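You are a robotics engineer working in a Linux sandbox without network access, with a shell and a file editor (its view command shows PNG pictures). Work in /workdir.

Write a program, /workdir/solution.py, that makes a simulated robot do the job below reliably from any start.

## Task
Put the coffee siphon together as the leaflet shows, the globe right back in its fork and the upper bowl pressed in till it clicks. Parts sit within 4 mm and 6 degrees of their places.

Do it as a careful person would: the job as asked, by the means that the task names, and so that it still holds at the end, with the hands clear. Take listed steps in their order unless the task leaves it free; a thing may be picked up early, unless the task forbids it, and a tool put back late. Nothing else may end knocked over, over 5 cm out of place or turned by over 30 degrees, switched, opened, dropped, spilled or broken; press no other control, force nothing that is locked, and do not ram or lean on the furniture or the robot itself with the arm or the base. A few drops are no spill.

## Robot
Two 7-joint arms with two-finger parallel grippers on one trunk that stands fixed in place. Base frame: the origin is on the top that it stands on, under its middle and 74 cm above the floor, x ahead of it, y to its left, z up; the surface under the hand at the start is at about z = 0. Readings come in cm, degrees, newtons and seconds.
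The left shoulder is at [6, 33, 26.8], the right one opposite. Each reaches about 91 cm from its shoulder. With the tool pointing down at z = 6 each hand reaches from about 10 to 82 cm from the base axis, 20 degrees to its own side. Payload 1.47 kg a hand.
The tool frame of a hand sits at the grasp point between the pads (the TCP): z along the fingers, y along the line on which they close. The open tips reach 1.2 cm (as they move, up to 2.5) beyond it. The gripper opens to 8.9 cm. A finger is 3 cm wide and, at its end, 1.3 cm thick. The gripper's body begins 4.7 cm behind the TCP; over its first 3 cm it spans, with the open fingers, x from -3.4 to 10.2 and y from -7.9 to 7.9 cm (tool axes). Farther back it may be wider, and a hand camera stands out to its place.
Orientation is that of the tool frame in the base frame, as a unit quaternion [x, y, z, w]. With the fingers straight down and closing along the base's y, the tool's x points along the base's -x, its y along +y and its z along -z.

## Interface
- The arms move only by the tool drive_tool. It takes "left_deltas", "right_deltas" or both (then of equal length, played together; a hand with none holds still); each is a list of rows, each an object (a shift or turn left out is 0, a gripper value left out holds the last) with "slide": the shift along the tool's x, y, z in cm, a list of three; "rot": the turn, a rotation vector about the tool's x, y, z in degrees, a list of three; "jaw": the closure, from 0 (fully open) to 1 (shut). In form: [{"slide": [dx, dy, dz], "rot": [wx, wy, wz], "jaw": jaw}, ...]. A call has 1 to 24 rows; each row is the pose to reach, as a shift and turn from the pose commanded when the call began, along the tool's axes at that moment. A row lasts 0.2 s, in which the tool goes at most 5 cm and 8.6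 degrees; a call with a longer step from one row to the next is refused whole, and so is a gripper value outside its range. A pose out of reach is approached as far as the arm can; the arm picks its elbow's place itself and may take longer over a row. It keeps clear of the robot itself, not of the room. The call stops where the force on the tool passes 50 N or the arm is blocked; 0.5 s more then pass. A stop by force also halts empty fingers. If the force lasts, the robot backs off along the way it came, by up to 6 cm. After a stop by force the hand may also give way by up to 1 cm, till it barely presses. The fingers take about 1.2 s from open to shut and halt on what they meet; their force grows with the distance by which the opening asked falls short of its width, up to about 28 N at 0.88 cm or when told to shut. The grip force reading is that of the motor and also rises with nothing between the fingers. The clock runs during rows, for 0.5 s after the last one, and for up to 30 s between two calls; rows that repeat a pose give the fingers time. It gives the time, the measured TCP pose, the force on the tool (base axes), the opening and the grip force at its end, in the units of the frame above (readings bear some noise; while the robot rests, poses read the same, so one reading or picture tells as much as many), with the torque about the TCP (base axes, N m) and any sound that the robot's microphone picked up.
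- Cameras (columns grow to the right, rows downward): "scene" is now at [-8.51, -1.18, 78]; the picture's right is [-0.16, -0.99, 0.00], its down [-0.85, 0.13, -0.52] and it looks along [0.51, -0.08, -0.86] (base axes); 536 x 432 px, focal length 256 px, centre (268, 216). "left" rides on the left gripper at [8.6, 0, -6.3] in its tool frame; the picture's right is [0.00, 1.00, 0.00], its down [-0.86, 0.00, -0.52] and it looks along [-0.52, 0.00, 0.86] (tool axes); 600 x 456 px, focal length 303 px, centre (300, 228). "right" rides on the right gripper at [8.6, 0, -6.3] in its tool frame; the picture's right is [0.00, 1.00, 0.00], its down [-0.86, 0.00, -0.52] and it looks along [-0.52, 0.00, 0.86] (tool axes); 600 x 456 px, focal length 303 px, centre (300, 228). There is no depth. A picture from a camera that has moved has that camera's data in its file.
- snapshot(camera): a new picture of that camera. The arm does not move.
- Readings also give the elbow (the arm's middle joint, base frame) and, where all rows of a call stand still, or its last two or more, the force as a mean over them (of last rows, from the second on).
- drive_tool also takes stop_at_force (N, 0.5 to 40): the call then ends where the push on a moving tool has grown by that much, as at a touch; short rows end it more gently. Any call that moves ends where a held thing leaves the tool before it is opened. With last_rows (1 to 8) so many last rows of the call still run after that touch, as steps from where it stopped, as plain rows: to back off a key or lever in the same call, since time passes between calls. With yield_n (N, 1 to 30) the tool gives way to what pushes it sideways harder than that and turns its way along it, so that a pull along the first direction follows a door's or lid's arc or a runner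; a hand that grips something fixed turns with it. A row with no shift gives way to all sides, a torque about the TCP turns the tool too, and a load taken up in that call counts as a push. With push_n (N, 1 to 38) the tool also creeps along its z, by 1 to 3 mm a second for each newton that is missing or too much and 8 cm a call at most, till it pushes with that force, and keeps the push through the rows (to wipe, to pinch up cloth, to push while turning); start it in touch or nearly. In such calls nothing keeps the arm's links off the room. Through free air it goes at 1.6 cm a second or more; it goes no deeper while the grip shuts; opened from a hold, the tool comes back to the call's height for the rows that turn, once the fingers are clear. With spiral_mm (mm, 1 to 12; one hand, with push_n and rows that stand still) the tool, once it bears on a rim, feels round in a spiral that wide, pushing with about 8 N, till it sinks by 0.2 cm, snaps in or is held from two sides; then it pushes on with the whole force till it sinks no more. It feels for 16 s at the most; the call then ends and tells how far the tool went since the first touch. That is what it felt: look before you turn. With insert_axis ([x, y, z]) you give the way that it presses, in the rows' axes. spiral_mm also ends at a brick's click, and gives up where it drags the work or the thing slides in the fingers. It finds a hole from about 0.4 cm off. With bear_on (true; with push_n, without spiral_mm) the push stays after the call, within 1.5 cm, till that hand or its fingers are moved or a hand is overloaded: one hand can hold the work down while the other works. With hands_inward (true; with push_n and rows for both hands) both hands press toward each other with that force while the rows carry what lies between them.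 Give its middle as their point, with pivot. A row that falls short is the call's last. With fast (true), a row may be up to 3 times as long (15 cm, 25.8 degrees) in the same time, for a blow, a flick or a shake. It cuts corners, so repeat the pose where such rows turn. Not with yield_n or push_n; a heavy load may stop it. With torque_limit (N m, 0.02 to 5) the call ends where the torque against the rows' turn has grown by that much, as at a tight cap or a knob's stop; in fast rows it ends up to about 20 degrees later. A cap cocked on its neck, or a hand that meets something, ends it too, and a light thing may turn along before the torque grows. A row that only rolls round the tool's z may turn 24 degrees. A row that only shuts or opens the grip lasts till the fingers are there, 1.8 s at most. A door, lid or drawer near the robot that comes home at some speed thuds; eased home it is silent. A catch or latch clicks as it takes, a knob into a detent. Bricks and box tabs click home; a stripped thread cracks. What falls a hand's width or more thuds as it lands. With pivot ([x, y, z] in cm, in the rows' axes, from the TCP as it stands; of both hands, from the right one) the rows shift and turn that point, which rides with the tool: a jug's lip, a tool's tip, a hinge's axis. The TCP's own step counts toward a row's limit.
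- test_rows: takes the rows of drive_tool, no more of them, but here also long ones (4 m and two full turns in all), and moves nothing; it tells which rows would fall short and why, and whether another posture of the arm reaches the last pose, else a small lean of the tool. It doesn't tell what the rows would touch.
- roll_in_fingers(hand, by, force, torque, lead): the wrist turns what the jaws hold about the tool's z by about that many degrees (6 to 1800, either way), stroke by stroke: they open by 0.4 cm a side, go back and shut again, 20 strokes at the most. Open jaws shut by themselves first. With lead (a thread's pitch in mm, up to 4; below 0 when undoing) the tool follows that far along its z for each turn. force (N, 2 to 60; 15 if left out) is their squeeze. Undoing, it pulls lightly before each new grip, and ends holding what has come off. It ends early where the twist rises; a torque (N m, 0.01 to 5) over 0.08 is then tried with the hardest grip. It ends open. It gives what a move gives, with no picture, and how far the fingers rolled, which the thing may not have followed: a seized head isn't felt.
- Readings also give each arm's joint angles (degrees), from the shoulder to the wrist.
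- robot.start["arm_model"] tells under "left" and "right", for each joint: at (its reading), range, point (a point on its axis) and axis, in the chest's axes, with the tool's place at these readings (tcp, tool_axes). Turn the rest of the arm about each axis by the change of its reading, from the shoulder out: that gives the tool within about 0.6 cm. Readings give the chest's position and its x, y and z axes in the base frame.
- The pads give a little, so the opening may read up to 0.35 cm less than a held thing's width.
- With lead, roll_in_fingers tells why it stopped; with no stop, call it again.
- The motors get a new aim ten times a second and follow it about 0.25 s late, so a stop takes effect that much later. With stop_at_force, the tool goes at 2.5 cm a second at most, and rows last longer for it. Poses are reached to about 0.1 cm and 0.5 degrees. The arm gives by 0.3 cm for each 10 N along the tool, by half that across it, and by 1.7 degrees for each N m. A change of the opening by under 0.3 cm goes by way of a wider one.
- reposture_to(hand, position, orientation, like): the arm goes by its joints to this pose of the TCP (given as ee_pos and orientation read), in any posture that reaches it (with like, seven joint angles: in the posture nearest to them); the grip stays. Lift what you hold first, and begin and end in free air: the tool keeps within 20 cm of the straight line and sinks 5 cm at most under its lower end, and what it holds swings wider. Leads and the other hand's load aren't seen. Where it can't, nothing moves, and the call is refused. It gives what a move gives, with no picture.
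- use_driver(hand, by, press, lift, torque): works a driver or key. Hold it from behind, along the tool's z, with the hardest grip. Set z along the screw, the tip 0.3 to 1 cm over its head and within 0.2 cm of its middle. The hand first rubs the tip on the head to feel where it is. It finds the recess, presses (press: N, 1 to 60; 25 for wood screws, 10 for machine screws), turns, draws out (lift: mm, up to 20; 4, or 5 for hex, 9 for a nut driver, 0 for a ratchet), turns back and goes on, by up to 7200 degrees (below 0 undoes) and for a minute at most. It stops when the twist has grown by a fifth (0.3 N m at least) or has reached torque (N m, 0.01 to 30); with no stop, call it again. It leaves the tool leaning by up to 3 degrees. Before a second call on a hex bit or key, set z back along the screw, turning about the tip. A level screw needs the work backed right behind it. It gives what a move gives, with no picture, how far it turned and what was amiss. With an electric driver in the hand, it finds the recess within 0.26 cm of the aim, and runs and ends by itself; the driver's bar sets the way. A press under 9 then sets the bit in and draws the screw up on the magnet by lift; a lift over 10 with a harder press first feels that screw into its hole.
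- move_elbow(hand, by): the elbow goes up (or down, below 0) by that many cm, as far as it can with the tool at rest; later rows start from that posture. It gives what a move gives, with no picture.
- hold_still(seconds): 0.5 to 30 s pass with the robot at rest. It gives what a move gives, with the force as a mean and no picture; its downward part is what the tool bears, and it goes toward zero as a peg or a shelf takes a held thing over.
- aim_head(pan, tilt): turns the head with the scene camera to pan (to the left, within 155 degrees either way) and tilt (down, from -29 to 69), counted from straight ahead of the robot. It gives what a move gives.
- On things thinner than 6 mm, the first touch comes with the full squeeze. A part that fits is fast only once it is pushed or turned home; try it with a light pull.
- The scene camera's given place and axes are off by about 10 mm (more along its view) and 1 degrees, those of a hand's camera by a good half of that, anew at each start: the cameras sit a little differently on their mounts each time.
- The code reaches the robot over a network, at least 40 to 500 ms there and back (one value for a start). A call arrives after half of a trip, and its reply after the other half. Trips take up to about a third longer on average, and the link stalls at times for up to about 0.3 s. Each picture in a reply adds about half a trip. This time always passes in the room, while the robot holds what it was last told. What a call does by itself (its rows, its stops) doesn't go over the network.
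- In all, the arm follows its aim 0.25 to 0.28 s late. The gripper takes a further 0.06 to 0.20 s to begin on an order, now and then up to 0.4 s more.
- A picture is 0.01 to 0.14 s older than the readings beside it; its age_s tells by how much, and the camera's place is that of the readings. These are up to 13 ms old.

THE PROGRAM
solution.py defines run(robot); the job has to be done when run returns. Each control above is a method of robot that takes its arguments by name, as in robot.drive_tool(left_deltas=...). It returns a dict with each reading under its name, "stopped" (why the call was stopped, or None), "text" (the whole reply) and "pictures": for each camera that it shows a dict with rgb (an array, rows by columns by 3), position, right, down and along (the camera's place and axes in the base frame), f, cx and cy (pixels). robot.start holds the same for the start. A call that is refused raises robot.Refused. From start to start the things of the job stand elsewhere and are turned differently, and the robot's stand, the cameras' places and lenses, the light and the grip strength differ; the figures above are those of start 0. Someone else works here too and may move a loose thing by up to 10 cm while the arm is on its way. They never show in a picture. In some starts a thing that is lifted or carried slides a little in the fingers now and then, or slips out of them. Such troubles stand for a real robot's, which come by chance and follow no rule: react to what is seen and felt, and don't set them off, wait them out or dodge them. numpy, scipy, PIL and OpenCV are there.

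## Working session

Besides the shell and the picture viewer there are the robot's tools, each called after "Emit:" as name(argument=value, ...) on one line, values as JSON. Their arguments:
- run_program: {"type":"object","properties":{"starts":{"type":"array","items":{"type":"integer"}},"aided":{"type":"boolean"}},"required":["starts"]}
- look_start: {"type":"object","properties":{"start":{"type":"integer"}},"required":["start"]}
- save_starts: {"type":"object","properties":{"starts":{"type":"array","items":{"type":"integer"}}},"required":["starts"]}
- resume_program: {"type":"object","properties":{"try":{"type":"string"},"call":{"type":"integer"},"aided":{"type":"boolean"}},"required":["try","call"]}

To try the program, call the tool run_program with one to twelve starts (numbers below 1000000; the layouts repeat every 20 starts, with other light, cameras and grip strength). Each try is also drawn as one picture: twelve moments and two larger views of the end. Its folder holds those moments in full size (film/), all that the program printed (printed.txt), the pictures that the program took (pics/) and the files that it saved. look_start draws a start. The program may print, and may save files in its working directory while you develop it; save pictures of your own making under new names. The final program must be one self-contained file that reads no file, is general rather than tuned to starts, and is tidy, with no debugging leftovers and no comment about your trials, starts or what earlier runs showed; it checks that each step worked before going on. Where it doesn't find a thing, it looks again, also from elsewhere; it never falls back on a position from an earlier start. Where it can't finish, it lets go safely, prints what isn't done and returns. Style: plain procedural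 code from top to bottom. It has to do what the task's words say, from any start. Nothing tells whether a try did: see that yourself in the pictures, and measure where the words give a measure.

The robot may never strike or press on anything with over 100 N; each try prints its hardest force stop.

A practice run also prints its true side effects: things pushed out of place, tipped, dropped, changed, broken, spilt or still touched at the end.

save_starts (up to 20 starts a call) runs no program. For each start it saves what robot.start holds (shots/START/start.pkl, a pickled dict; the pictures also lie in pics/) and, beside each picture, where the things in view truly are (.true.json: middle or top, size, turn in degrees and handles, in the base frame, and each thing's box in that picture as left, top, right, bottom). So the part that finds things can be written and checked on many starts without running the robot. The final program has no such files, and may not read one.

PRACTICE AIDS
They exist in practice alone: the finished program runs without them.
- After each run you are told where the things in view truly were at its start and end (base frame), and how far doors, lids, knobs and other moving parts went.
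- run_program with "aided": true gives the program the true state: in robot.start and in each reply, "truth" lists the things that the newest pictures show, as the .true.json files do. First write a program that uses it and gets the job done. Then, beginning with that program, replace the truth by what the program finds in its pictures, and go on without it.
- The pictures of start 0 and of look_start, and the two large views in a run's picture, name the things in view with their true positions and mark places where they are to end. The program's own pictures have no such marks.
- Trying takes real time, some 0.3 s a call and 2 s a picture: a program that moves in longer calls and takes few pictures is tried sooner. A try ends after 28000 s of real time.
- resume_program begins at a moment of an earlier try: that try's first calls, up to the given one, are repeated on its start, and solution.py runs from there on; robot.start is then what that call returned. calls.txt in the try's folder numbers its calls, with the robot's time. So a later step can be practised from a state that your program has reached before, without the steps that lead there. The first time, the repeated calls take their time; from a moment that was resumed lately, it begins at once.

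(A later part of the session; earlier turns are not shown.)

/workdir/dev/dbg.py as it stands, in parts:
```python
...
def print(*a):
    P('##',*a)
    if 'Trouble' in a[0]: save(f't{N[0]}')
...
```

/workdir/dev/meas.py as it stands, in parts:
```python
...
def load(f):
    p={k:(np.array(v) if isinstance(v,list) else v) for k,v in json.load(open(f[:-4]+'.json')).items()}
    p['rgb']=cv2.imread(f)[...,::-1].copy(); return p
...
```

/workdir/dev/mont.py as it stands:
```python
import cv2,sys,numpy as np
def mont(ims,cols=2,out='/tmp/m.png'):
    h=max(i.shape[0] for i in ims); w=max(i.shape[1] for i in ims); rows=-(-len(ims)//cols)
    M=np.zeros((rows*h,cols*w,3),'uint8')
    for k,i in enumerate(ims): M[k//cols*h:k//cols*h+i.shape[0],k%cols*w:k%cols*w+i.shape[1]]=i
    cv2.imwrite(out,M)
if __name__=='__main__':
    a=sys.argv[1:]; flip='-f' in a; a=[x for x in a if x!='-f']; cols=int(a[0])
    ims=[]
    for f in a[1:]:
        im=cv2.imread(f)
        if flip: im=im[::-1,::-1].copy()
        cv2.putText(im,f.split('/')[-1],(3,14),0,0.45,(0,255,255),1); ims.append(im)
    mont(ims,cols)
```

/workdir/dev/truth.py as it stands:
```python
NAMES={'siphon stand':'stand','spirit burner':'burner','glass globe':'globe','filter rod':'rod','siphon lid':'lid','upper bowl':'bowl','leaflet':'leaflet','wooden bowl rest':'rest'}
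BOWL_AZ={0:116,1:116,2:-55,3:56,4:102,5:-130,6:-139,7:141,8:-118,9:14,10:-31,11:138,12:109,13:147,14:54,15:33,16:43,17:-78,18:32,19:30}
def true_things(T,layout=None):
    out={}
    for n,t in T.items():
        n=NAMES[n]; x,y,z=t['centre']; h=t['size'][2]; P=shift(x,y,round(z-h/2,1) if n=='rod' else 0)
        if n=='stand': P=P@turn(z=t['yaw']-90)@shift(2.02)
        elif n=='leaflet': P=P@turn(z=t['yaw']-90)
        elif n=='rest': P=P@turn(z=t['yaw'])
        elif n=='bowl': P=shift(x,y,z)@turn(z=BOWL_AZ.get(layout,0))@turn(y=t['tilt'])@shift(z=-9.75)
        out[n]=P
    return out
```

```bash
cd /workdir && cat src/h_steps.py; cat dev/load.py dev/ed.py dev/ev.py
```

```text
# ---------------------------------------------------------------- the steps

AWKWARD = 11
MOST_TROUBLES = 12
FIRM_PRESS, MOST_PRESS = 5, 18

# How much lower the rod goes from where the fingers are just over the bowl's rim: only their pads fit in.
PADS_IN_BOWL = 1.1

# The heights, on a part, between which it meets its host.
JOINT = {"burner": (0, 4), "globe": (6, 11), "bowl": (-2, 12), "rod": (-3, 10), "lid": (-3, 3)}


def confirm(picture, name):
    """Bring the poses of a part and of those round it up to date from a close picture."""
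    near = [n for n in PARTS if n in state["things"] and n not in state["done"]
            and np.linalg.norm(centre_of(n, state["things"][n]) - centre_of(name, state["things"][name])) < 18]
    loose = {n: on_table(n, state["things"][n], 0.6) for n in near}
    things, support = fit([picture], state["things"], loose, CLOSE_REACHES)
    for n, (share, sought) in support.items():
        if share < (0.8 * ENOUGH[n] if n == name else 0.2) and sought > (15 if n == name else 80):
            raise Trouble(f"the {n} is not where it was")
        if share > ENOUGH[n] and sought > (15 if n == name else 60):
            state["things"][n] = things[n]


def take(name, plans):
    """Take a part by the first of the plans to whose start there is a free route, and lift it."""
    k, route = first_route([(cost, hand, q[0], hand_balls(way[2])) for cost, hand, _, way, q in plans], surroundings())
    if not route:
        raise Trouble(f"there is no way to take the {name}")
    _, hand, hold, (_, path, width), _ = plans[k]
    on_part = inverse(state["things"][name]) @ path
    set_opening(hand, width)
    travel(hand, path[0], route)
    for k in (1, 2):
        confirm(look(hand), name)
        path = state["things"][name] @ on_part
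        if world_gap(moved(path[:3], hand_balls(width)), surroundings(name)).min() < 0.05:
            raise Trouble(f"there is no room for the fingers at the {name}")
        if glide(hand, path[k], stop_at_force=6):
            raise Trouble(f"the hand met something on its way to the {name}")
    set_opening(hand, 0)
    if abs(opening(hand) - hold["width"]) > 0.45:
        set_opening(hand, width)
        raise Trouble(f"the fingers did not close on the {name} as they should")
    state["taken from"] = state["things"][name]
    state["held"] = hand, name, hold_on(state["things"][name], tool_pose(hand))
    if glide(hand, *path[3:], stop_at_force=10):
        glide(hand, path[2], stop_at_force=4)
        let_go(path[0])
        raise Trouble(f"the {name} did not come clear")


def let_go(away):
    """Open the fingers a little and draw the hand back to a pose."""
    hand, state["held"] = state["held"][0], None
    set_opening(hand, opening(hand) + 0.9)
    if glide(hand, away, stop_at_force=5):
        raise Trouble("the hand met something as it drew back")


def bring(ways):
    """Carry the held part to the start of the best of the ways. Returns that way and its postures."""
    hand, name, _ = state["held"]
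    ranked, load = best_postures(hand, ways, surroundings(name)), carried_balls(hand)
    k, route = first_route([(cost, hand, q[0], load) for cost, _, q in ranked], surroundings(name))
    if not route:
        raise Trouble(f"there is no way to carry the {name} on")
    travel(hand, ranked[k][1][1][0], route)
    return ranked[k][1:]


def set_down(spots):
    """Set the held part down at one of the spots and leave it."""
    hand, name, hold = state["held"]
    (_, path, _), _ = bring(ways_to_set_down(name, hold, opening(hand), spots))
    if not glide(hand, shift(z=1) @ path[3], stop_at_force=4):
        glide(hand, shift(z=-1.5) @ path[3], step=0.25, stop_at_force=3)
    let_go(tool_pose(hand) @ inverse(path[3]) @ path[-1])
    park(hand)


def effort(name, mover, T):
    """The cost of putting a part in, were the mover at this pose, or gone."""
    things = state["things"]
    state["things"] = surroundings(mover) if T is None else {**things, mover: T}
    plans = plans_to_take(name, state["things"][name])
    state["things"] = things
    return plans[0][0] if plans else np.inf


def move_aside(mover, name, limit):
    """Move a part to a free spot, if the named part can then be put in for less than the limit."""
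    T, spots = state["things"][mover], []
    if mover != name and effort(name, mover, None) >= limit:
        return False
    for spot in free_spots(mover, natural_tilts(mover), 5):
        if effort(name, mover, spot) < limit and (mover == name or effort(mover, mover, spot) < AWKWARD):
            spots.append(spot)
            plans = plans_to_take(mover, T, spots)
            if plans:
                take(mover, plans)
                set_down(spots)
                return True
    return False


def measure(pictures, first):
    """Measure how the held part sits in the fingers, and where its host is. Tells whether it showed."""
    hand, name, _ = state["held"]
    tool, host, T = tool_pose(hand), HOST[name], state["things"][HOST[name]]
    play = np.array([0.4, 0.08, 0.4, 0.3, 3, 0.3]) if first else np.array([0.12, 0.04, 0.12, 0.1, 0.7, 0.1])
    sway = {"stand": (0.3, 0.3, 0.1, FIRM, FIRM, 1), "globe": (0.3, 0.3, 0.15, FIRM, FIRM, FIRM),
            "bowl": (0.2, 0.2, 0.15, 1, 1, FIRM)}[host]
    slides = [(0, 0, 0)] + [(x, z, a) for a in (0, -12, 12, -25, 25) for x, z in ((0, 0.6), (0.7, 0), (-0.7, 0))]
    best = None
    for x, z, angle in slides if first else slides[:1]:
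        start = tool @ shift(x, 0, z) @ turn(y=angle) @ inverse(state["held"][2])
        loose = {name: (tool, play * (2 if best else 1)),
                 host: (T @ shift(z=BOWL_SEAT * (host == "bowl")), np.array(sway) * (1 if first else 0.4))}
        things, support = fit(pictures, {**state["things"], name: start}, loose, CLOSE_REACHES)
        if not best or support[name][0] > best[1][name][0] + 0.03:
            best = things, support
        if best[1][name][0] > ENOUGH[name] + 0.12:
            break
    things, support = best
    if first and support[host][0] < 0.85 * ENOUGH[host]:
        raise Trouble(f"the {host} is not where it was")
    if support[name][0] < 0.9 * ENOUGH[name] and (first or support[name][1] > 30):
        return False
    state["held"] = hand, name, hold_on(things[name], tool)
    state["things"].update(things)
    return True


def height_over(goal):
    return state["things"][state["held"][1]][2, 3] - goal[2, 3]


def clicked():
    return any("snap" in sound or "click" in sound for sound in state["sounds"])


def press_home(hand):
    """Press the held bowl down in small steps till it has clicked and sits firm, and ease off."""
    for _ in range(15):
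        push = state["reading"][hand + "_force"][2]
        if push > (FIRM_PRESS if clicked() else MOST_PRESS) or glide(hand, shift(z=-0.12) @ state["aim"][hand]):
            break
    glide(hand, shift(z=tool_pose(hand)[2, 3] - state["aim"][hand][2, 3]) @ state["aim"][hand], step=0.3)
    return clicked()


def insert(spin):
    """Guide the held part from before its host to its place. Tells whether it got there."""
    hand, name, hold = state["held"]
    poses, state["sounds"] = way_in(name, hold, spin), []
    home_in(hand, poses[1] @ hold, stop_at_force=4)
    glide(hand, state["aim"][hand] @ inverse(tool_pose(hand)) @ poses[2] @ hold, step=0.6, stop_at_force=3)
    if np.linalg.norm((state["things"][name] - poses[2])[:3, 3]) > 0.35:
        return False
    if not measure([look(hand), look(other(hand))], first=False):
        return False
    hold = state["held"][2]
    poses = way_in(name, hold, spin)
    home_in(hand, poses[2] @ hold, stop_at_force=3)
    beyond = shift(z=-PADS_IN_BOWL if name == "rod" else -0.4)
    glide(hand, beyond @ state["aim"][hand] @ inverse(tool_pose(hand)) @ poses[3] @ hold, step=0.2, stop_at_force=3)
    if name == "bowl":
        return height_over(poses[3]) < 1.2 and press_home(hand)
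    return height_over(poses[3]) < 0.33


def put_in(name):
    """Put the held part in its place, watched by the other hand, and check it after letting go."""
    hand, seen_from = state["held"][0], []
    for _ in range(4):
        hold = state["held"][2]
        (_, path, spin), postures = bring(own_side_first(hand, ways_to_put(name, hold, opening(hand))))
        state["booked"] = {hand: postures[[4, 7, 10]]}
        if glide(hand, path[2], stop_at_force=4):
            glide(hand, path[0])
        marks = np.r_[axis_marks(state["things"][name], *JOINT[name]),
                      axis_marks(seat(name), *JOINT[name])[:3 if name in PARTS[2:] else 5] if name != "rod" else
                      axis_marks(seat(name), 4, 13)]
        pictures = [look(hand)] + look_round(other(hand), marks, 2, seen_from)
        state["booked"] = {}
        if measure(pictures, first=True):
            ways = ways_to_put(name, state["held"][2], opening(hand), [spin])
            if best_postures(hand, ways, surroundings(name), 1):
                path = ways[0][1]
                if insert(spin):
                    break
            back = shift(*(tool_pose(hand) - path[7])[:2, 3] * (name in PARTS[2:])) @ path
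            glide(hand, shift(z=max(back[6, 2, 3] - tool_pose(hand)[2, 3], 0)) @ tool_pose(hand), back[2], back[0],
                  stop_at_force=10)
        park(other(hand))
    else:
        raise Trouble(f"the {name} does not go in")
    let_go(tool_pose(hand) @ inverse(path[7]) @ path[-1])
    pictures = [look(hand), look(other(hand))]
    if not in_place(pictures, name):
        pictures += look_round(other(hand), axis_marks(seat(name), 0, SHAPES[name]["box"][1][2]), 2, seen_from)
        if not in_place(pictures, name):
            raise Trouble(f"the {name} does not sit in its place")
    state["done"].append(name)
    park(other(hand))
    park(hand)


def install(name):
    """Get a part from where it is to its place; if need be, it or a neighbour is moved aside first."""
    if name not in state["things"]:
        raise Trouble(f"the {name} is nowhere to be seen")
    plans = plans_to_take(name, state["things"][name])
    if not plans or plans[0][0] > AWKWARD:
        places = np.array([state["things"][name][:3, 3], seat(name)[:3, 3]])
        later = sorted((n for n in PARTS[PARTS.index(name) + 1:] if n in state["things"]),
                       key=lambda n: distance({n: state["things"][n]}, places, 99).min())
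        if any(move_aside(mover, name, plans[0][0] - 3 if plans else np.inf) for mover in (name, *later)):
            plans = plans_to_take(name, state["things"][name])
    take(name, plans)
    put_in(name)


def clear_hands():
    """Set down what is held, and take both hands out of the way."""
    state["booked"] = {}
    for hand in HANDS:
        withdraw(hand)
    if state["held"]:
        hand, name, hold = state["held"]
        hanging = angle_between(hold[:3, 2], -UP)
        park(other(hand))
        set_down([state["taken from"]] * (name == "rod") + free_spots(name, natural_tilts(name), 10)
                 + free_spots(name, [hanging / 4], 4) + free_spots(name, [hanging], 4))
    state["things"]["unseen"] = np.eye(4)
    for hand in HANDS:
        park(hand)


def give_up():
    """Leave everything at rest, with the hands empty."""
    for _ in range(3):
        try:
            return clear_hands()
        except Trouble as trouble:
            print(f"Trouble: {trouble}.")


def run(robot):
    start = robot.start
    state.update(robot=robot, reading=start,
                 arms={hand: arm_model(start["arm_model"][hand], np.array(start["chest position"])) for hand in HANDS},
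                 errors={camera: np.zeros(6) for camera in CAMERA_SLACK}, things={}, table=[], done=[], held=None,
                 booked={}, sounds=[], plans=0, troubles=0)
    state["aim"] = {hand: tool_pose(hand) for hand in HANDS}
    while state["troubles"] < MOST_TROUBLES:
        try:
            clear_hands()
            survey()
            for name in PARTS[len(state["done"]):]:
                install(name)
            print("The siphon is put together.")
            return
        except Trouble as trouble:
            print(f"Trouble: {trouble}.")
            state["troubles"] += 1
    give_up()
    print("Not in place: " + ", ".join(PARTS[len(state["done"]):]) + ".")
import sys,glob,pickle,json,time
sys.path.insert(0,'/workdir/dev')
for _f in sorted(glob.glob('/workdir/src/[a-z]_*.py')): exec(compile(open(_f).read(),_f,'exec'))
np.set_printoptions(precision=2, suppress=True, linewidth=170)
def start_of(s): return pickle.load(open(f'/workdir/shots/{s}/start.pkl','rb'))
def truth_of(s):
    T={}
    for c in ['scene','left','right']:
        for t in json.load(open(f'/workdir/shots/{s%20}/pics/000_{c}.true.json'))['things']: T[t['name']]=t
    return T
exec(open('/workdir/dev/truth.py').read())
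from mont import mont
def load_data(d):
    D=pickle.load(open(d+'/data.pkl','rb')); st=D['start']
    state.clear(); state.update(arms={h:arm_model(st['arm_model'][h],np.array(st['chest position'])) for h in HANDS},booked={},held=None,done=[],reading=st,plans=0,errors={c:np.zeros(6) for c in ('scene','left','right')})
    pics=[]
    for l in D['log']:
        state['reading']=l['reading']; p=as_picture(l['cam'],l['pic']); p['tag']=l['tag']; p['rgb']=l['pic']['rgb']; p['reading']=l['reading']; pics.append(p)
    return D,pics
def overlay(p,things,names=None,z=2,crop=None,gain=1.4):
    im=cv2.resize(np.clip(p['rgb'][...,::-1]*float(gain),0,255).astype('uint8'),None,fx=z,fy=z,interpolation=cv2.INTER_CUBIC); allp=[]
    for n in names or things:
        i=contours([p],n,things)[0]; px=project(p,apply(things[n],SHAPES[n]['edges'][i,0]))[0]
        for u,v in (px+.5)*z-.5: cv2.circle(im,(int(round(u)),int(round(v))),1 if z>2 else 0,(0,0,255) if z>2 else (0,255,255),-1)
    if crop:
        c=(project(p,np.array([crop[0]]))[0][0]*z).astype(int); h=crop[1]
        im=cv2.copyMakeBorder(im,h,h,h,h,cv2.BORDER_CONSTANT); c=np.clip(c,0,[600*z,456*z]); im=im[c[1]:c[1]+2*h,c[0]:c[0]+2*h]
    return im

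def load_log(d):
    L=pickle.load(open(d+'/log.pkl','rb'))
    for l in L: l['pic']['rgb']=cv2.imdecode(l['pic']['rgb'],1); l['pic']['image']=cv2.GaussianBlur(l['pic']['rgb'].astype('float32'),(0,0),.6)
    state['errors']=dict(L[-1]['errors']); return L

def load_state(f): state.clear(); state.update(pickle.load(open(f,'rb'))); state.setdefault('sounds',[])
def at(l): state.update(things=dict(l['things']),held=l['held'],errors=dict(l['errors']),done=list(l['done']),reading=l['reading']); state['aim']={h:tool_pose(h) for h in HANDS}
def sub(p,a,b):
    p='/workdir/'+p; s=open(p).read(); assert s.count(a)==1,(p,s.count(a),a); open(p,'w').write(s.replace(a,b))
def block(p,a,b,new):
    p='/workdir/'+p; s=open(p).read(); i=s.index(a); j=s.index(b,i+1) if b else len(s); open(p,'w').write(s[:i]+new+s[j:])
# truth offsets over time from log.pkl
exec(open('/workdir/dev/load.py').read())
def offs(tr):
    if 'stand' not in tr: return ''
    s=tr['stand']; F=shift(*s['centre'][:2])@turn(z=s['yaw']-90)@shift(2.0); out=f"st{s['centre'][:2]}{s['yaw']:.0f} "
    for n,z in zip(PARTS,(3.7,12.5,18.4,20.6,29.0)):
        if n in tr:
            d=apply(inverse(F),np.array([tr[n]['centre']]))[0]-[0,0,z]
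            if np.linalg.norm(d)<3: out+=f"{n}({d[0]:+.2f},{d[1]:+.2f},{d[2]:+.1f},{tr[n]['tilt']}) "
    return out
if __name__=='__main__':
  for d in sys.argv[2:]:
    L=pickle.load(open(d+'/log.pkl','rb')); last=None
    for k,l in enumerate(L):
        o=offs(l['truth'])
        if sys.argv[1]=='all' and o!=last: print(k,l['held'] and l['held'][1],o)
        last=o
    print(d[-12:],o)
```

```bash
cd /workdir && python3 dev/ev.py all runs/020_start47 runs/020_start50 2>&1 | cut -c1-230; python3 dev/ev.py end runs/020_* | cut -c1-230
```

```text
0 None st[6.2, -12.5]88 
14 burner st[6.2, -12.5]88 burner(+0.30,+0.08,+1.1,7) 
16 None st[6.2, -12.5]88 burner(-0.00,+0.07,+0.0,0) 
23 globe st[6.2, -12.5]88 burner(-0.00,+0.07,+0.0,0) globe(-0.10,-0.03,+0.3,1) 
25 None st[6.2, -12.5]88 burner(-0.00,+0.07,+0.0,0) globe(+0.10,-0.03,+0.0,0) 
45 bowl st[6.2, -12.5]88 burner(-0.00,+0.07,+0.0,0) globe(+0.10,-0.03,+0.0,0) bowl(+0.01,-0.13,+2.4,0) 
47 None st[6.2, -12.5]88 burner(-0.00,+0.07,+0.0,0) globe(+0.20,-0.02,+0.0,0) bowl(+0.20,-0.02,+0.0,0) 
56 None st[6.2, -12.5]88 burner(-0.00,+0.07,+0.0,0) globe(+0.40,-0.02,+0.0,0) bowl(+0.40,-0.02,+0.0,0) rod(+0.30,-0.02,+0.0,0) 
70 lid st[6.2, -12.5]88 burner(-0.00,+0.07,+0.0,0) globe(+0.40,-0.02,+0.0,0) bowl(+0.40,-0.02,+0.0,0) rod(+0.30,-0.02,+0.0,0) lid(+0.41,-0.12,+1.1,1) 
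72 None st[6.2, -12.5]88 burner(-0.00,+0.07,+0.0,0) globe(+0.40,+0.08,+0.0,0) bowl(+0.40,+0.08,+0.0,0) rod(+0.40,+0.08,+0.0,0) lid(+0.49,+0.19,+0.0,0) 
/020_start47 st[6.2, -12.5]88 burner(-0.00,+0.07,+0.0,0) globe(+0.40,+0.08,+0.0,0) bowl(+0.40,+0.08,+0.0,0) rod(+0.40,+0.08,+0.0,0) lid(+0.49,+0.19,+0.0,0) 
0 None st[56.5, -8.7]-136 
17 burner st[56.5, -8.7]-136 burner(-0.16,+0.03,+1.1,7) 
19 None st[56.5, -8.7]-136 burner(-0.02,+0.03,+0.0,0) 
26 globe st[56.5, -8.7]-136 burner(-0.02,+0.03,+0.0,0) globe(-0.02,+0.03,+0.4,0) 
28 None st[56.5, -8.7]-136 burner(-0.02,+0.03,+0.0,0) globe(+0.19,-0.03,+0.0,0) 
35 bowl st[56.5, -8.7]-136 burner(-0.02,+0.03,+0.0,0) globe(+0.19,-0.03,+0.0,0) bowl(+0.26,-0.10,+2.5,0) 
37 bowl st[56.5, -8.7]-136 burner(-0.02,+0.03,+0.0,0) globe(+0.19,-0.03,+0.0,0) 
40 bowl st[56.5, -8.7]-136 burner(-0.02,+0.03,+0.0,0) globe(+0.19,-0.03,+0.0,0) bowl(+0.20,-0.32,+2.5,0) 
42 bowl st[56.5, -8.7]-136 burner(-0.02,+0.03,+0.0,0) globe(+0.19,-0.03,+0.0,0) 
45 bowl st[56.5, -8.7]-136 burner(-0.02,+0.03,+0.0,0) globe(+0.19,-0.03,+0.0,0) bowl(+0.26,-0.10,+2.5,0) 
47 None st[56.5, -8.7]-136 burner(-0.02,+0.03,+0.0,0) globe(+0.26,-0.10,+0.0,0) bowl(+0.26,-0.10,+0.0,0) 
56 None st[56.5, -8.7]-136 burner(-0.02,+0.03,+0.0,0) globe(+0.40,+0.04,+0.0,0) bowl(+0.40,+0.04,+0.0,0) rod(+0.40,+0.04,+0.0,0) 
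60 lid st[56.5, -8.7]-136 burner(-0.02,+0.03,+0.0,0) globe(+0.40,+0.04,+0.0,0) bowl(+0.40,+0.04,+0.0,0) rod(+0.40,+0.04,+0.0,0) lid(+0.20,-0.17,+2.9,0) 
63 lid st[56.5, -8.7]-136 burner(-0.02,+0.03,+0.0,0) globe(+0.40,+0.04,+0.0,0) bowl(+0.40,+0.04,+0.0,0) rod(+0.40,+0.04,+0.0,0) lid(+0.33,-0.03,+1.0,0) 
65 None st[56.5, -8.7]-136 burner(-0.02,+0.03,+0.0,0) globe(+0.33,-0.03,+0.0,0) bowl(+0.33,-0.03,+0.0,0) rod(+0.40,+0.04,+0.0,0) lid(+0.33,-0.03,+0.0,0) 
/020_start50 st[56.5, -8.7]-136 burner(-0.02,+0.03,+0.0,0) globe(+0.33,-0.03,+0.0,0) bowl(+0.33,-0.03,+0.0,0) rod(+0.40,+0.04,+0.0,0) lid(+0.33,-0.03,+0.0,0) 
/020_start45 st[36.1, -18.5]134 burner(-0.02,-0.11,+0.0,0) globe(-0.02,+0.03,+0.0,0) bowl(-0.02,+0.03,+0.0,0) rod(+0.05,+0.11,+0.0,0) lid(-0.09,+0.10,+0.0,0) 
/020_start46 st[22.3, -10.8]43 burner(-0.02,+0.07,+0.0,0) globe(+0.12,+0.07,+0.0,0) bowl(+0.12,+0.07,+0.0,0) rod(+0.19,+0.15,+0.0,0) lid(+0.05,+0.14,+0.0,0) 
/020_start47 st[6.2, -12.5]88 burner(-0.00,+0.07,+0.0,0) globe(+0.40,+0.08,+0.0,0) bowl(+0.40,+0.08,+0.0,0) rod(+0.40,+0.08,+0.0,0) lid(+0.49,+0.19,+0.0,0) 
/020_start48 st[34.5, -13.4]15 burner(-0.01,+0.09,+0.0,0) globe(+0.04,-0.13,+0.0,0) bowl(+0.04,-0.13,+0.0,0) rod(+0.13,-0.16,+0.0,0) lid(+0.13,-0.16,+0.0,0) 
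/020_start49 st[39.2, -18.0]-138 
/020_start50 st[56.5, -8.7]-136 burner(-0.02,+0.03,+0.0,0) globe(+0.33,-0.03,+0.0,0) bowl(+0.33,-0.03,+0.0,0) rod(+0.40,+0.04,+0.0,0) lid(+0.33,-0.03,+0.0,0) 
/020_start51 st[42.1, 8.8]26 burner(+0.10,-0.02,+0.0,0) globe(+0.19,-0.07,+0.0,0) bowl(+0.19,-0.07,+0.0,0) rod(+0.15,-0.16,+0.0,0) lid(+0.24,+0.02,+0.0,0) 
/020_start52 st[33.4, -21.8]-149 burner(+0.06,-0.07,+0.0,0) globe(+0.11,+0.02,+0.0,0) bowl(+0.11,+0.02,+0.0,0) rod(+0.20,-0.04,+0.0,0) lid(+0.20,-0.04,+0.0,0) 
/020_start53 st[37.7, -13.2]-28 burner(-0.12,+0.09,+0.0,0) globe(+0.15,+0.01,+0.0,0) bowl(+0.15,+0.01,+0.0,0) rod(+0.15,+0.01,+0.0,0) lid(+0.10,+0.10,+0.0,0) 
/020_start54 st[38.2, -11.3]135 burner(-0.09,+0.07,+0.0,0) globe(-0.02,+0.00,+0.0,0) bowl(-0.02,+0.00,+0.0,0) rod(-0.02,+0.00,+0.0,0) lid(-0.09,-0.07,+0.0,0) 
/020_start55 st[37.8, -18.3]-43 burner(+0.05,-0.00,+0.0,0) globe(+0.12,-0.07,+0.0,0) bowl(+0.12,-0.07,+0.0,0) rod(+0.12,-0.07,+0.0,0) lid(+0.05,-0.14,+0.0,0) 
/020_start63 st[35.9, -24.0]-144 burner(-0.06,-0.05,-0.0,0) globe(-0.00,+0.03,-0.0,0) bowl(-0.00,+0.03,-0.0,0) rod(-0.06,-0.05,-0.0,0) lid(-0.00,+0.03,-0.0,0) 
```

```bash
cd /workdir && cat runs/020_start47/printed.txt | cut -c1-220; ls runs/020_start47
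```

```text
[5 t10 p0] POSTURE off left [   1.   -1.  -24.   90.   20.  110. -137.] [ -12.   -1.  -11.   91.   20.  110. -137.]
[44 t58 p9] survey [] stand[  6.2 -12.5   8.8]@0 rest[ 26.6 -27.3   5.2]@0 leaflet[48.8 13.9 13.3]@0 burner[ 7.2 19.9  2.3]@0 lid[8.  8.8 1.5]@0 globe[24.   4.8  5.6]@0 bowl[25.4 -8.   2.6]@79 rod[ 28.2 -31.5  12.1]@0 re
[44 t58 p9] INSTALL burner real 133
[44 t58 p9]  take burner left cost 10.8 tilt 42 w 7.5
[50 t90 p10]   confirm burner:0.83/94 lid:0.83/48 [-0.07  0.06  0.  ] err[0.02 0.05 0.  ] tilt 0.0/0
[53 t94 p11]   confirm burner:0.82/93 lid:0.88/26 [ 0.01 -0.04  0.  ] err[0.03 0.01 0.  ] tilt 0.0/0
[56 t102 p11]   lifted w4.88 g21.1 F[-0.4, -1.0, -0.8] M[-0.01, 0.0, 0.04] z11.54
[58 t107 p11]   brought 2.5 0.0 w4.88 g20.6 F[-0.6, 0.2, 0.5] M[-0.01, -0.02, 0.0] z8.04
[64 t116 p12] POSTURE off right [ 91. -89.  -8. 148. -27.  94.  26.] [124. -92.  -6. 144. -40. 112.  49.]
[77 t132 p14]   measure True 3 burner:0.73/206 stand:0.65/1153 slid [ 0.12 -0.04 -0.01 -1.41] host [-0.04  0.02 -0.04] err[-0.02  0.02  0.07] tilt 5.6/7
[86 t140 p16]   measure True 2 burner:0.75/142 stand:0.70/659 slid [-0.02 -0.02 -0.04  0.19] host [-0.02 -0.02 -0.01] err[-0.07  0.    0.03] tilt 5.4/7
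[91 t146 p16]     drive_tool left w4.88 g20.3 F[0.4, -0.2, -1.0] M[0.0, -0.02, 0.01] z5.04 stopped in row 7 (left hand): the force on the tool changed by as much as was asked; the c []
[92 t148 p16]   insert True w4.88 g20.1 F[0.5, -0.2, -0.5] M[0.0, -0.05, 0.0] z5.01 off [-0.06  0.04 -0.01 -0.01  0.18]
[98 t154 p18]   in_place burner True 2 burner:0.68/133 [-0.02  0.01  0.12] 1.8 err[-0.07 -0.11  0.07] tilt 1.8/0
[100 t160 p18] POSTURE off right [  65.  -62.  -16.  136.  -40.   87. -168.] [ 121.  -81.  -21.  131.  -63.  128. -140.]
[108 t174 p18] INSTALL globe real 271
[108 t174 p18]  take globe right cost 5.7 tilt -0 w 7.5
[113 t181 p19]   confirm globe:0.66/152 bowl:0.50/124 lid:0.00/0 [0.07 0.16 0.  ] err[ 0.13  0.08 -0.01] tilt 0.0/0
[116 t184 p20]   confirm globe:0.66/154 bowl:0.52/115 lid:0.00/0 [0. 0. 0.] err[ 0.14  0.08 -0.01] tilt 0.0/0
[119 t193 p20]   lifted w4.92 g20.7 F[-0.4, 0.4, -0.4] M[0.01, 0.05, -0.01] z20.14
[120 t195 p20]   brought 0.0 90 w4.92 g20.7 F[0.3, 0.1, -1.0] M[-0.05, -0.01, 0.01] z23.24
[131 t209 p23]   measure True 3 globe:0.57/274 stand:0.71/1051 slid [-0.06 -0.09  0.2   0.55] host [0.14 0.11 0.11] err[0.12 0.02 0.14] tilt 0.6/1
[140 t218 p25]   measure True 2 globe:0.69/169 stand:0.71/721 slid [-0.04 -0.04 -0.06 -0.5 ] host [ 0.02 -0.01  0.  ] err[0.13 0.09 0.12] tilt 0.5/1
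[145 t223 p25]     drive_tool right w4.92 g20.8 F[0.1, -0.6, 0.4] M[0.02, 0.01, 0.03] z19.19 stopped in row 4 (right hand): the force on the tool changed by as much as was asked; the  []
[146 t225 p25]   insert True w4.92 g20.5 F[-0.4, 0.0, 0.7] M[0.02, -0.02, 0.0] z19.19 off [-0.02 -0.03  0.02 -0.06  0.  ]
[152 t232 p27]   in_place globe True 2 globe:0.70/228 [0.15 0.02 0.01] 0.7 err[0.15 0.1  0.07] tilt 0.7/0
[157 t242 p27] INSTALL bowl real 375
[157 t242 p27]  take bowl right cost 4.6 tilt 75 w 8.4
[161 t253 p27] POSTURE off right [ 44.  -2.  19. 139.  -1.  58.  99.] [ 60.  -2.   3. 138.  -2.  59.  99.]
[163 t254 p28]   confirm bowl:0.64/120 [0.36 0.25 0.01] err[ 0.12 -0.08  0.13] tilt 80.5/79
[166 t257 p29]   confirm bowl:0.64/100 [ 0.03 -0.04 -0.02] err[ 0.15 -0.12  0.11] tilt 79.9/79
[169 t265 p29]     drive_tool right w0.0 g13.3 F[0.9, 0.9, 0.2] M[-0.01, 0.02, -0.03] z9.37 stopped in row 7 (right hand): the held thing left the tool; the commanded pose is now the []
[170 t267 p29] ## Trouble: the bowl is no longer in the fingers.
[217 t324 p40]   recognise stand True 1 stand:0.71/1625
[217 t324 p40]   recognise rest True 1 rest:0.63/1527
[217 t324 p40]   recognise leaflet True 1 leaflet:0.49/3551
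[217 t324 p40]   in_place burner True 11 burner:0.53/487 [ 0.07 -0.01  0.03] 3.3 err[ 0.1  -0.12  0.09] tilt 3.3/0
[217 t324 p40]   in_place globe True 11 globe:0.69/521 [ 0.15 -0.02 -0.06] 0.6 err[ 0.08 -0.04  0.01] tilt 0.6/0
[217 t324 p40]   recognise lid True 1 lid:0.82/237
[217 t324 p40]   recognise rod True 1 rod:0.52/119
[217 t324 p40]   recognise bowl True 6 bowl:0.30/664
[217 t324 p40] survey ['burner', 'globe'] burner[  8.2 -12.6   3.8]@0 globe[  8.4 -12.6  12.6]@0 stand[  6.2 -12.5   8.9]@0 rest[ 26.7 -27.3   5.2]@0 leaflet[48.9 13.9 13.3]@0 lid[8.  8.8 1.5]@0 rod[ 28.3 -31.4  12.1]@0 
[217 t324 p40] INSTALL bowl real 481
[217 t324 p40]  take bowl right cost 3.6 tilt 55 w 8.4
[221 t342 p40] POSTURE off right [ 47.  -1.  30. 140. -22.  59. 143.] [ 74.  -1.   4. 140. -22.  59. 143.]
[223 t344 p41]   confirm bowl:0.59/128 [-0.1   0.07  0.04] err[ 0.02 -0.07  0.15] tilt 80.0/79
[226 t347 p42]   confirm bowl:0.56/128 [-0.03  0.02  0.01] err[-0.01 -0.05  0.16] tilt 79.7/79
[229 t355 p42]   lifted w5.96 g20.9 F[-0.4, 0.5, -0.7] M[0.06, 0.0, 0.02] z12.22
[232 t361 p42]   brought 0.4 15 w5.92 g19.6 F[0.2, -0.2, -0.5] M[0.02, -0.01, 0.01] z37.05
[243 t386 p44] POSTURE off left [ 94. -79.  -5. 159. -45.  58. -27.] [124. -83. -11. 156. -63.  81. -12.]
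[249 t394 p45]   measure True 3 bowl:0.60/243 globe:0.65/157 slid [-0.1   0.   -0.03  1.19] host [-0.03 -0.07 -0.04] err[ 0.09 -0.11 -0.01] tilt 0.9/1
[256 t402 p47]   measure True 2 bowl:0.60/173 globe:0.63/158 slid [-0.01  0.    0.    0.16] host [ 0.1   0.04 -0.06] err[ 0.09 -0.08  0.01] tilt 0.4/0
[261 t409 p47]     drive_tool right w5.92 g19.9 F[-1.0, 0.2, -1.4] M[-0.03, -0.01, -0.02] z24.2 stopped in row 14 (right hand): the force on the tool changed by as much as was asked; the ['heard: snap']
[263 t411 p47]     drive_tool right w5.92 g20.1 F[-0.2, -0.1, -2.0] M[-0.05, -0.01, 0.02] z24.2 None []
[264 t412 p47]     drive_tool right w5.92 g20.0 F[0.1, -1.5, 3.7] M[0.03, 0.01, -0.01] z24.2 None []
[265 t413 p47]     drive_tool right w5.92 g19.9 F[-1.4, -1.0, 9.0] M[0.03, 0.09, 0.04] z24.17 None []
[266 t414 p47]     drive_tool right w5.92 g20.6 F[0.4, -0.1, -1.9] M[0.01, -0.02, 0.0] z24.23 None []
[266 t414 p47]   insert True w5.92 g20.6 F[0.4, -0.1, -1.9] M[0.01, -0.02, 0.0] z24.23 off [-0.09  0.07  0.12  0.17  0.29]
[272 t421 p49]   in_place bowl True 2 bowl:0.60/179 [ 0.2   0.13 -0.01] 1.0 err[ 0.25  0.06 -0.1 ] tilt 1.0/0
[273 t424 p49] POSTURE off left [153. -42.  23. 139. -55. 121.  62.] [105. -71.  44. 143. -36.  88.  35.]
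[273 t424 p49] REFUSED left [153. -42.  23. 139. -55. 121.  62.] [ 134. -105.   17.  154.  -30.  106.   18.] sink 0.0 dev 2.4 self 5.3 [-3.29 15.34 46.61] [ 9.49 22.21 39.4 ]  it found no way there; nothing moved
[274 t425 p49] POSTURE off left [157. -68.  24. 145. -46. 122.  54.] [120. -88.  31. 149. -33.  97.  27.]
[274 t425 p49] REFUSED left [157. -68.  24. 145. -46. 122.  54.] [ 134. -105.   17.  154.  -30.  106.   18.] sink 0.0 dev 0.7 self 5.3 [ 4.56 20.57 45.23] [ 9.49 22.21 39.4 ]  it found no way there; nothing moved
[275 t427 p49] POSTURE off left [157. -82.  23. 148. -41. 120.  46.] [127. -97.  24. 151. -31. 101.  23.]
[276 t428 p49] POSTURE off left [159. -96.  20. 152. -36. 119.  38.] [ 134. -105.   17.  154.  -30.  106.   18.]
[281 t439 p49] INSTALL rod real 644
[281 t439 p49]  take rod right cost 4.3 tilt -0 w 3.9
[285 t445 p50]   confirm rod:0.65/56 [ 0.02 -0.03  0.  ] err[ 0.13 -0.05 -0.05] tilt 0.0/0
[288 t448 p51]   confirm rod:0.73/67 [-0.05  0.01  0.  ] err[ 0.07 -0.04 -0.05] tilt 0.0/0
[291 t456 p51]   lifted w1.25 g21.1 F[0.6, -0.2, -0.3] M[-0.02, 0.02, 0.01] z27.19
[294 t461 p51]   brought 0.0 45 w1.25 g21.1 F[-0.5, -0.1, 0.1] M[-0.03, -0.01, 0.0] z43.09
[306 t477 p53] POSTURE off left [ 86. -53. -31. 130. 103.  28. -92.] [110. -66. -35. 128.  95.   6. -99.]
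[307 t479 p53] POSTURE off left [ 35. -52. -21. 138.  89.  64. -39.] [ 133.  -89.  -20.  118.  119.  -43. -110.]
[308 t482 p53] POSTURE off left [ 125.  -99.  -41.  105.  170.  -79. -155.] [ 156. -112.   -5.  109.  144.  -91. -121.]
[312 t488 p54]   measure True 3 rod:0.25/258 bowl:0.60/301 slid [-0.06 -0.03  0.02  0.27] host [0.04 0.12 0.07] err[ 0.08  0.11 -0.02] tilt 0.2/0
[321 t500 p56]   measure True 2 rod:0.54/157 bowl:0.59/212 slid [ 0.05 -0.02 -0.07  0.08] host [-0.    0.02 -0.01] err[ 0.08 -0.04 -0.06] tilt 0.3/0
[323 t505 p56]   insert True w1.25 g20.8 F[-0.2, 0.1, 0.0] M[0.01, 0.02, 0.04] z29.86 off [-0.1  -0.03 -1.12 -0.    0.11]
[329 t512 p58]   in_place rod True 2 rod:0.50/116 [ 0.11 -0.1  -0.06] 0.6 err[ 0.13 -0.04 -0.09] tilt 0.6/0
[329 t512 p58] REFUSED left [ 72. -58.  46. 157. 147. -22. -12.] [118. -85.  44. 161. 134. -56.  -9.] sink 0.0 dev 2.5 self 2.5 [ 6.75  1.03 32.43] [ 4.12 17.26 45.11]  it found no way there; nothing moved
[330 t514 p58] REFUSED left [ 99. -68.  45. 160. 136. -42.  -5.] [118. -85.  44. 161. 134. -56.  -9.] sink 0.0 dev 0.8 self 5.8 [ 3.11  8.64 39.62] [ 4.12 17.26 45.11]  it found no way there; nothing moved
[331 t515 p58] REFUSED left [108. -77.  45. 160. 136. -49.  -9.] [118. -85.  44. 161. 134. -56.  -9.] sink 0.0 dev 0.2 self 5.8 [ 2.95 13.   42.63] [ 4.12 17.26 45.11]  it found no way there; nothing moved
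[331 t515 p58] REFUSED left [108. -77.  45. 160. 136. -49.  -9.] [112. -82.  45. 160. 136. -52. -10.] sink 0.0 dev 0.0 self 6.2 [ 2.95 13.   42.63] [ 3.37 15.14 43.99]  it found no way there; nothing moved
[331 t515 p58] ## Trouble: reposture_to was refused: it found no way there; nothing moved.
[360 t575 p65]   recognise stand True 1 stand:0.70/963
[360 t575 p65]   recognise rest True 1 rest:0.61/1020
[360 t575 p65]   recognise leaflet True 1 leaflet:0.49/1850
[360 t575 p65]   in_place burner True 7 burner:0.47/222 [ 0.08  0.06 -0.03] 2.2 err[ 0.08 -0.07  0.03] tilt 2.2/0
[360 t575 p65]   in_place globe False 7 globe:0.66/242 [0.38 0.02 0.06] 0.6 err[-0.01 -0.01  0.12] tilt 0.6/0
[360 t575 p65]   in_place bowl True 7 bowl:0.61/336 [-0.02  0.05 -0.16] 0.1 err[ 0.03  0.01 -0.1 ] tilt 0.1/0
[360 t575 p65]   in_place rod True 7 rod:0.56/164 [-0.05  0.07 -0.14] 0.5 err[ 0.11  0.02 -0.08] tilt 0.5/0
[360 t575 p65]   recognise lid True 1 lid:0.77/102
[360 t575 p65] survey ['burner', 'globe', 'bowl', 'rod'] burner[  8.2 -12.6   3.8]@0 globe[  8.6 -12.6  12.6]@1 rod[  8.7 -12.6  20.7]@1 bowl[  8.6 -12.6  18.5]@1 stand[  6.2 -12.6   8.9]@0 rest[ 26.7 -27.2   5.2]@0 leaf
[360 t575 p65] INSTALL lid real 836
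[360 t575 p65]  take lid right cost 9.0 tilt 20 w 4.4
[366 t591 p66]   confirm lid:0.86/78 [0.1  0.08 0.  ] err[ 0.21 -0.01 -0.05] tilt 0.0/0
[369 t594 p67]   confirm lid:0.79/77 [ 0.02 -0.01  0.  ] err[ 0.24 -0.02 -0.05] tilt 0.0/0
[372 t602 p67]   lifted w1.84 g21.2 F[0.1, 1.0, -0.3] M[0.04, -0.06, -0.06] z12.53
[375 t607 p67]   brought 0.0 0 w1.84 g21.2 F[-1.1, 0.4, -0.8] M[-0.01, 0.0, -0.01] z38.16
[390 t629 p69] REFUSED left [  20.  -42.    0.  137. -117.  -47.  -28.] [  52.  -68.  -47.  142. -137.  -33.  -53.] sink 0.0 dev 2.9 self 6.1 [26.54  3.38 45.47] [32.39 21.18 49.99]  it found no way there; nothing moved
[391 t630 p69] REFUSED left [  34.  -54.  -23.  140. -126.  -41.  -42.] [  52.  -68.  -47.  142. -137.  -33.  -53.] sink 0.0 dev 1.1 self 13.7 [28.57 12.97 50.68] [32.39 21.18 49.99]  it found no way there; nothing moved
[394 t637 p69] POSTURE off left [ 62. -77. -67. 169.  75.  24.  77.] [  84.  -95.  -93.  148. -158.  -18.  -78.]
[398 t645 p70]   measure True 3 lid:0.37/174 bowl:0.53/321 slid [ 0.06 -0.02  0.01 -0.08] host [ 0.04  0.02 -0.13] err[ 0.08 -0.01 -0.  ] tilt 0.5/0
[407 t655 p72]   measure True 2 lid:0.74/109 bowl:0.53/210 slid [ 0.   -0.   -0.01  0.03] host [ 0.07 -0.04 -0.01] err[ 0.08 -0.01 -0.  ] tilt 0.6/1
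[412 t661 p72]     drive_tool right w1.84 g21.0 F[0.6, 0.3, -0.4] M[0.03, 0.01, -0.03] z32.03 stopped in row 9 (right hand): the force on the tool changed by as much as was asked; the  []
[413 t663 p72]   insert True w1.84 g20.9 F[-0.9, -0.9, -0.1] M[-0.01, -0.02, 0.02] z32.03 off [0.01 0.07 0.04 0.21 0.34]
[419 t670 p74]   in_place lid True 2 lid:0.80/153 [0.01 0.12 0.02] 0.8 err[ 0.03 -0.07 -0.06] tilt 0.8/0
[421 t677 p74] POSTURE off left [ 41. -52. -39. 148.  77.  46. 105.] [  88.  -74.  -65.  124. -165.  -28.  -38.]
[422 t681 p74] POSTURE off left [ -6. -32. -34. 127. -73. -38. -27.] [  44.  -67.  -47.  126. -108.    7.  -22.]
[425 t687 p74] ## The siphon is put together.
[425 t687 p74] real 974
calls.txt
film
film.png
log.pkl
pics
printed.txt
solution.py
state_108.pkl
state_157.pkl
state_217.pkl
state_281.pkl
state_360.pkl
state_44.pkl
state_t170.pkl
state_t331.pkl
```

```bash
cd /workdir && head -30 runs/020_start47/calls.txt | cut -c1-400; grep -h -c reposture runs/020_*/calls.txt | paste -sd' '; grep -h "POSTURE off" runs/020_*/printed.txt | wc -l; grep -h "REFUSED" runs/020_*/printed.txt | wc -l; python3 - <<'E'
import pickle
s=pickle.load(open('/workdir/shots/0/start.pkl','rb'))
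for h in('left','right'):
    print(h); 
    for k,v in s['arm_model'][h].items(): print(' ',k,v)
E
```

```text
1 3.3 s drive_tool
2 4.1 s drive_tool
3 7.6 s drive_tool
4 8.3 s drive_tool
5 10.2 s reposture_to
6 12.1 s reposture_to
7 13.7 s reposture_to
8 15.4 s reposture_to
9 16.6 s aim_head
10 17.7 s hold_still
11 17.8 s snapshot
12 18.9 s hold_still
13 19.0 s snapshot
14 21.8 s reposture_to
15 22.8 s hold_still
16 22.9 s snapshot
17 25.3 s reposture_to
18 26.8 s reposture_to
19 27.9 s hold_still
20 27.9 s snapshot
21 29.9 s reposture_to
22 31.6 s reposture_to
23 33.5 s reposture_to
24 34.5 s hold_still
25 34.6 s snapshot
26 36.7 s reposture_to
27 37.8 s hold_still
28 37.9 s snapshot
29 39.6 s reposture_to
30 41.3 s reposture_to
148 137 167 164 137 144 116 83 125 114 133 110
52
22
left
  at [17.57, 14.87, 21.54, 85.18, -5.48, 80.97, -140.69]
  range [[-175.0, 175.0], [-116.0, 118.0], [-175.0, 175.0], [-3.0, 181.0], [-175.0, 175.0], [-95.0, 178.0], [-175.0, 175.0]]
  point [[6.0, 33.0, 0.0], [6.0, 33.0, 0.0], [13.17, 30.73, 28.32], [17.09, 27.47, 27.07], [44.67, 5.84, 29.32], [44.67, 5.84, 29.32], [50.55, 1.03, 19.62]]
  axis [[0.0, 0.0, -1.0], [0.3018, 0.9534, 0.0], [-0.2447, 0.0775, -0.9665], [0.619, 0.7797, -0.0942], [-0.7642, 0.6257, 0.1568], [0.6335, 0.7737, 0.0], [-0.0001, 0.0001, 1.0]]
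  slides [False, False, False, False, False, False, False]
  tcp [50.55, 1.03, 4.64]
  tool_axes [[-1.0, 0.0, -0.0001], [0.0, 1.0, -0.0001], [0.0001, -0.0001, -1.0]]
right
  at [77.96, -52.19, -44.49, 121.74, -34.11, 99.02, -139.13]
  range [[-175.0, 175.0], [-116.0, 118.0], [-175.0, 175.0], [-3.0, 181.0], [-175.0, 175.0], [-95.0, 178.0], [-175.0, 175.0]]
  point [[6.0, -33.0, 0.0], [6.0, -33.0, 0.0], [1.17, -55.64, 17.97], [5.25, -54.16, 20.92], [32.92, -35.98, 32.63], [32.92, -35.98, 32.63], [38.67, -31.01, 22.93]]
  axis [[0.0, 0.0, 1.0], [-0.978, 0.2086, 0.0], [-0.1648, -0.7727, 0.613], [-0.6081, 0.5689, 0.5537], [0.7471, 0.6459, 0.1568], [-0.654, 0.7565, -0.0001], [0.0001, -0.0001, -1.0]]
  slides [False, False, False, False, False, False, False]
  tcp [38.67, -31.02, 7.95]
  tool_axes [[-1.0, 0.0004, -0.0001], [0.0004, 1.0, -0.0001], [0.0001, -0.0001, -1.0]]
```

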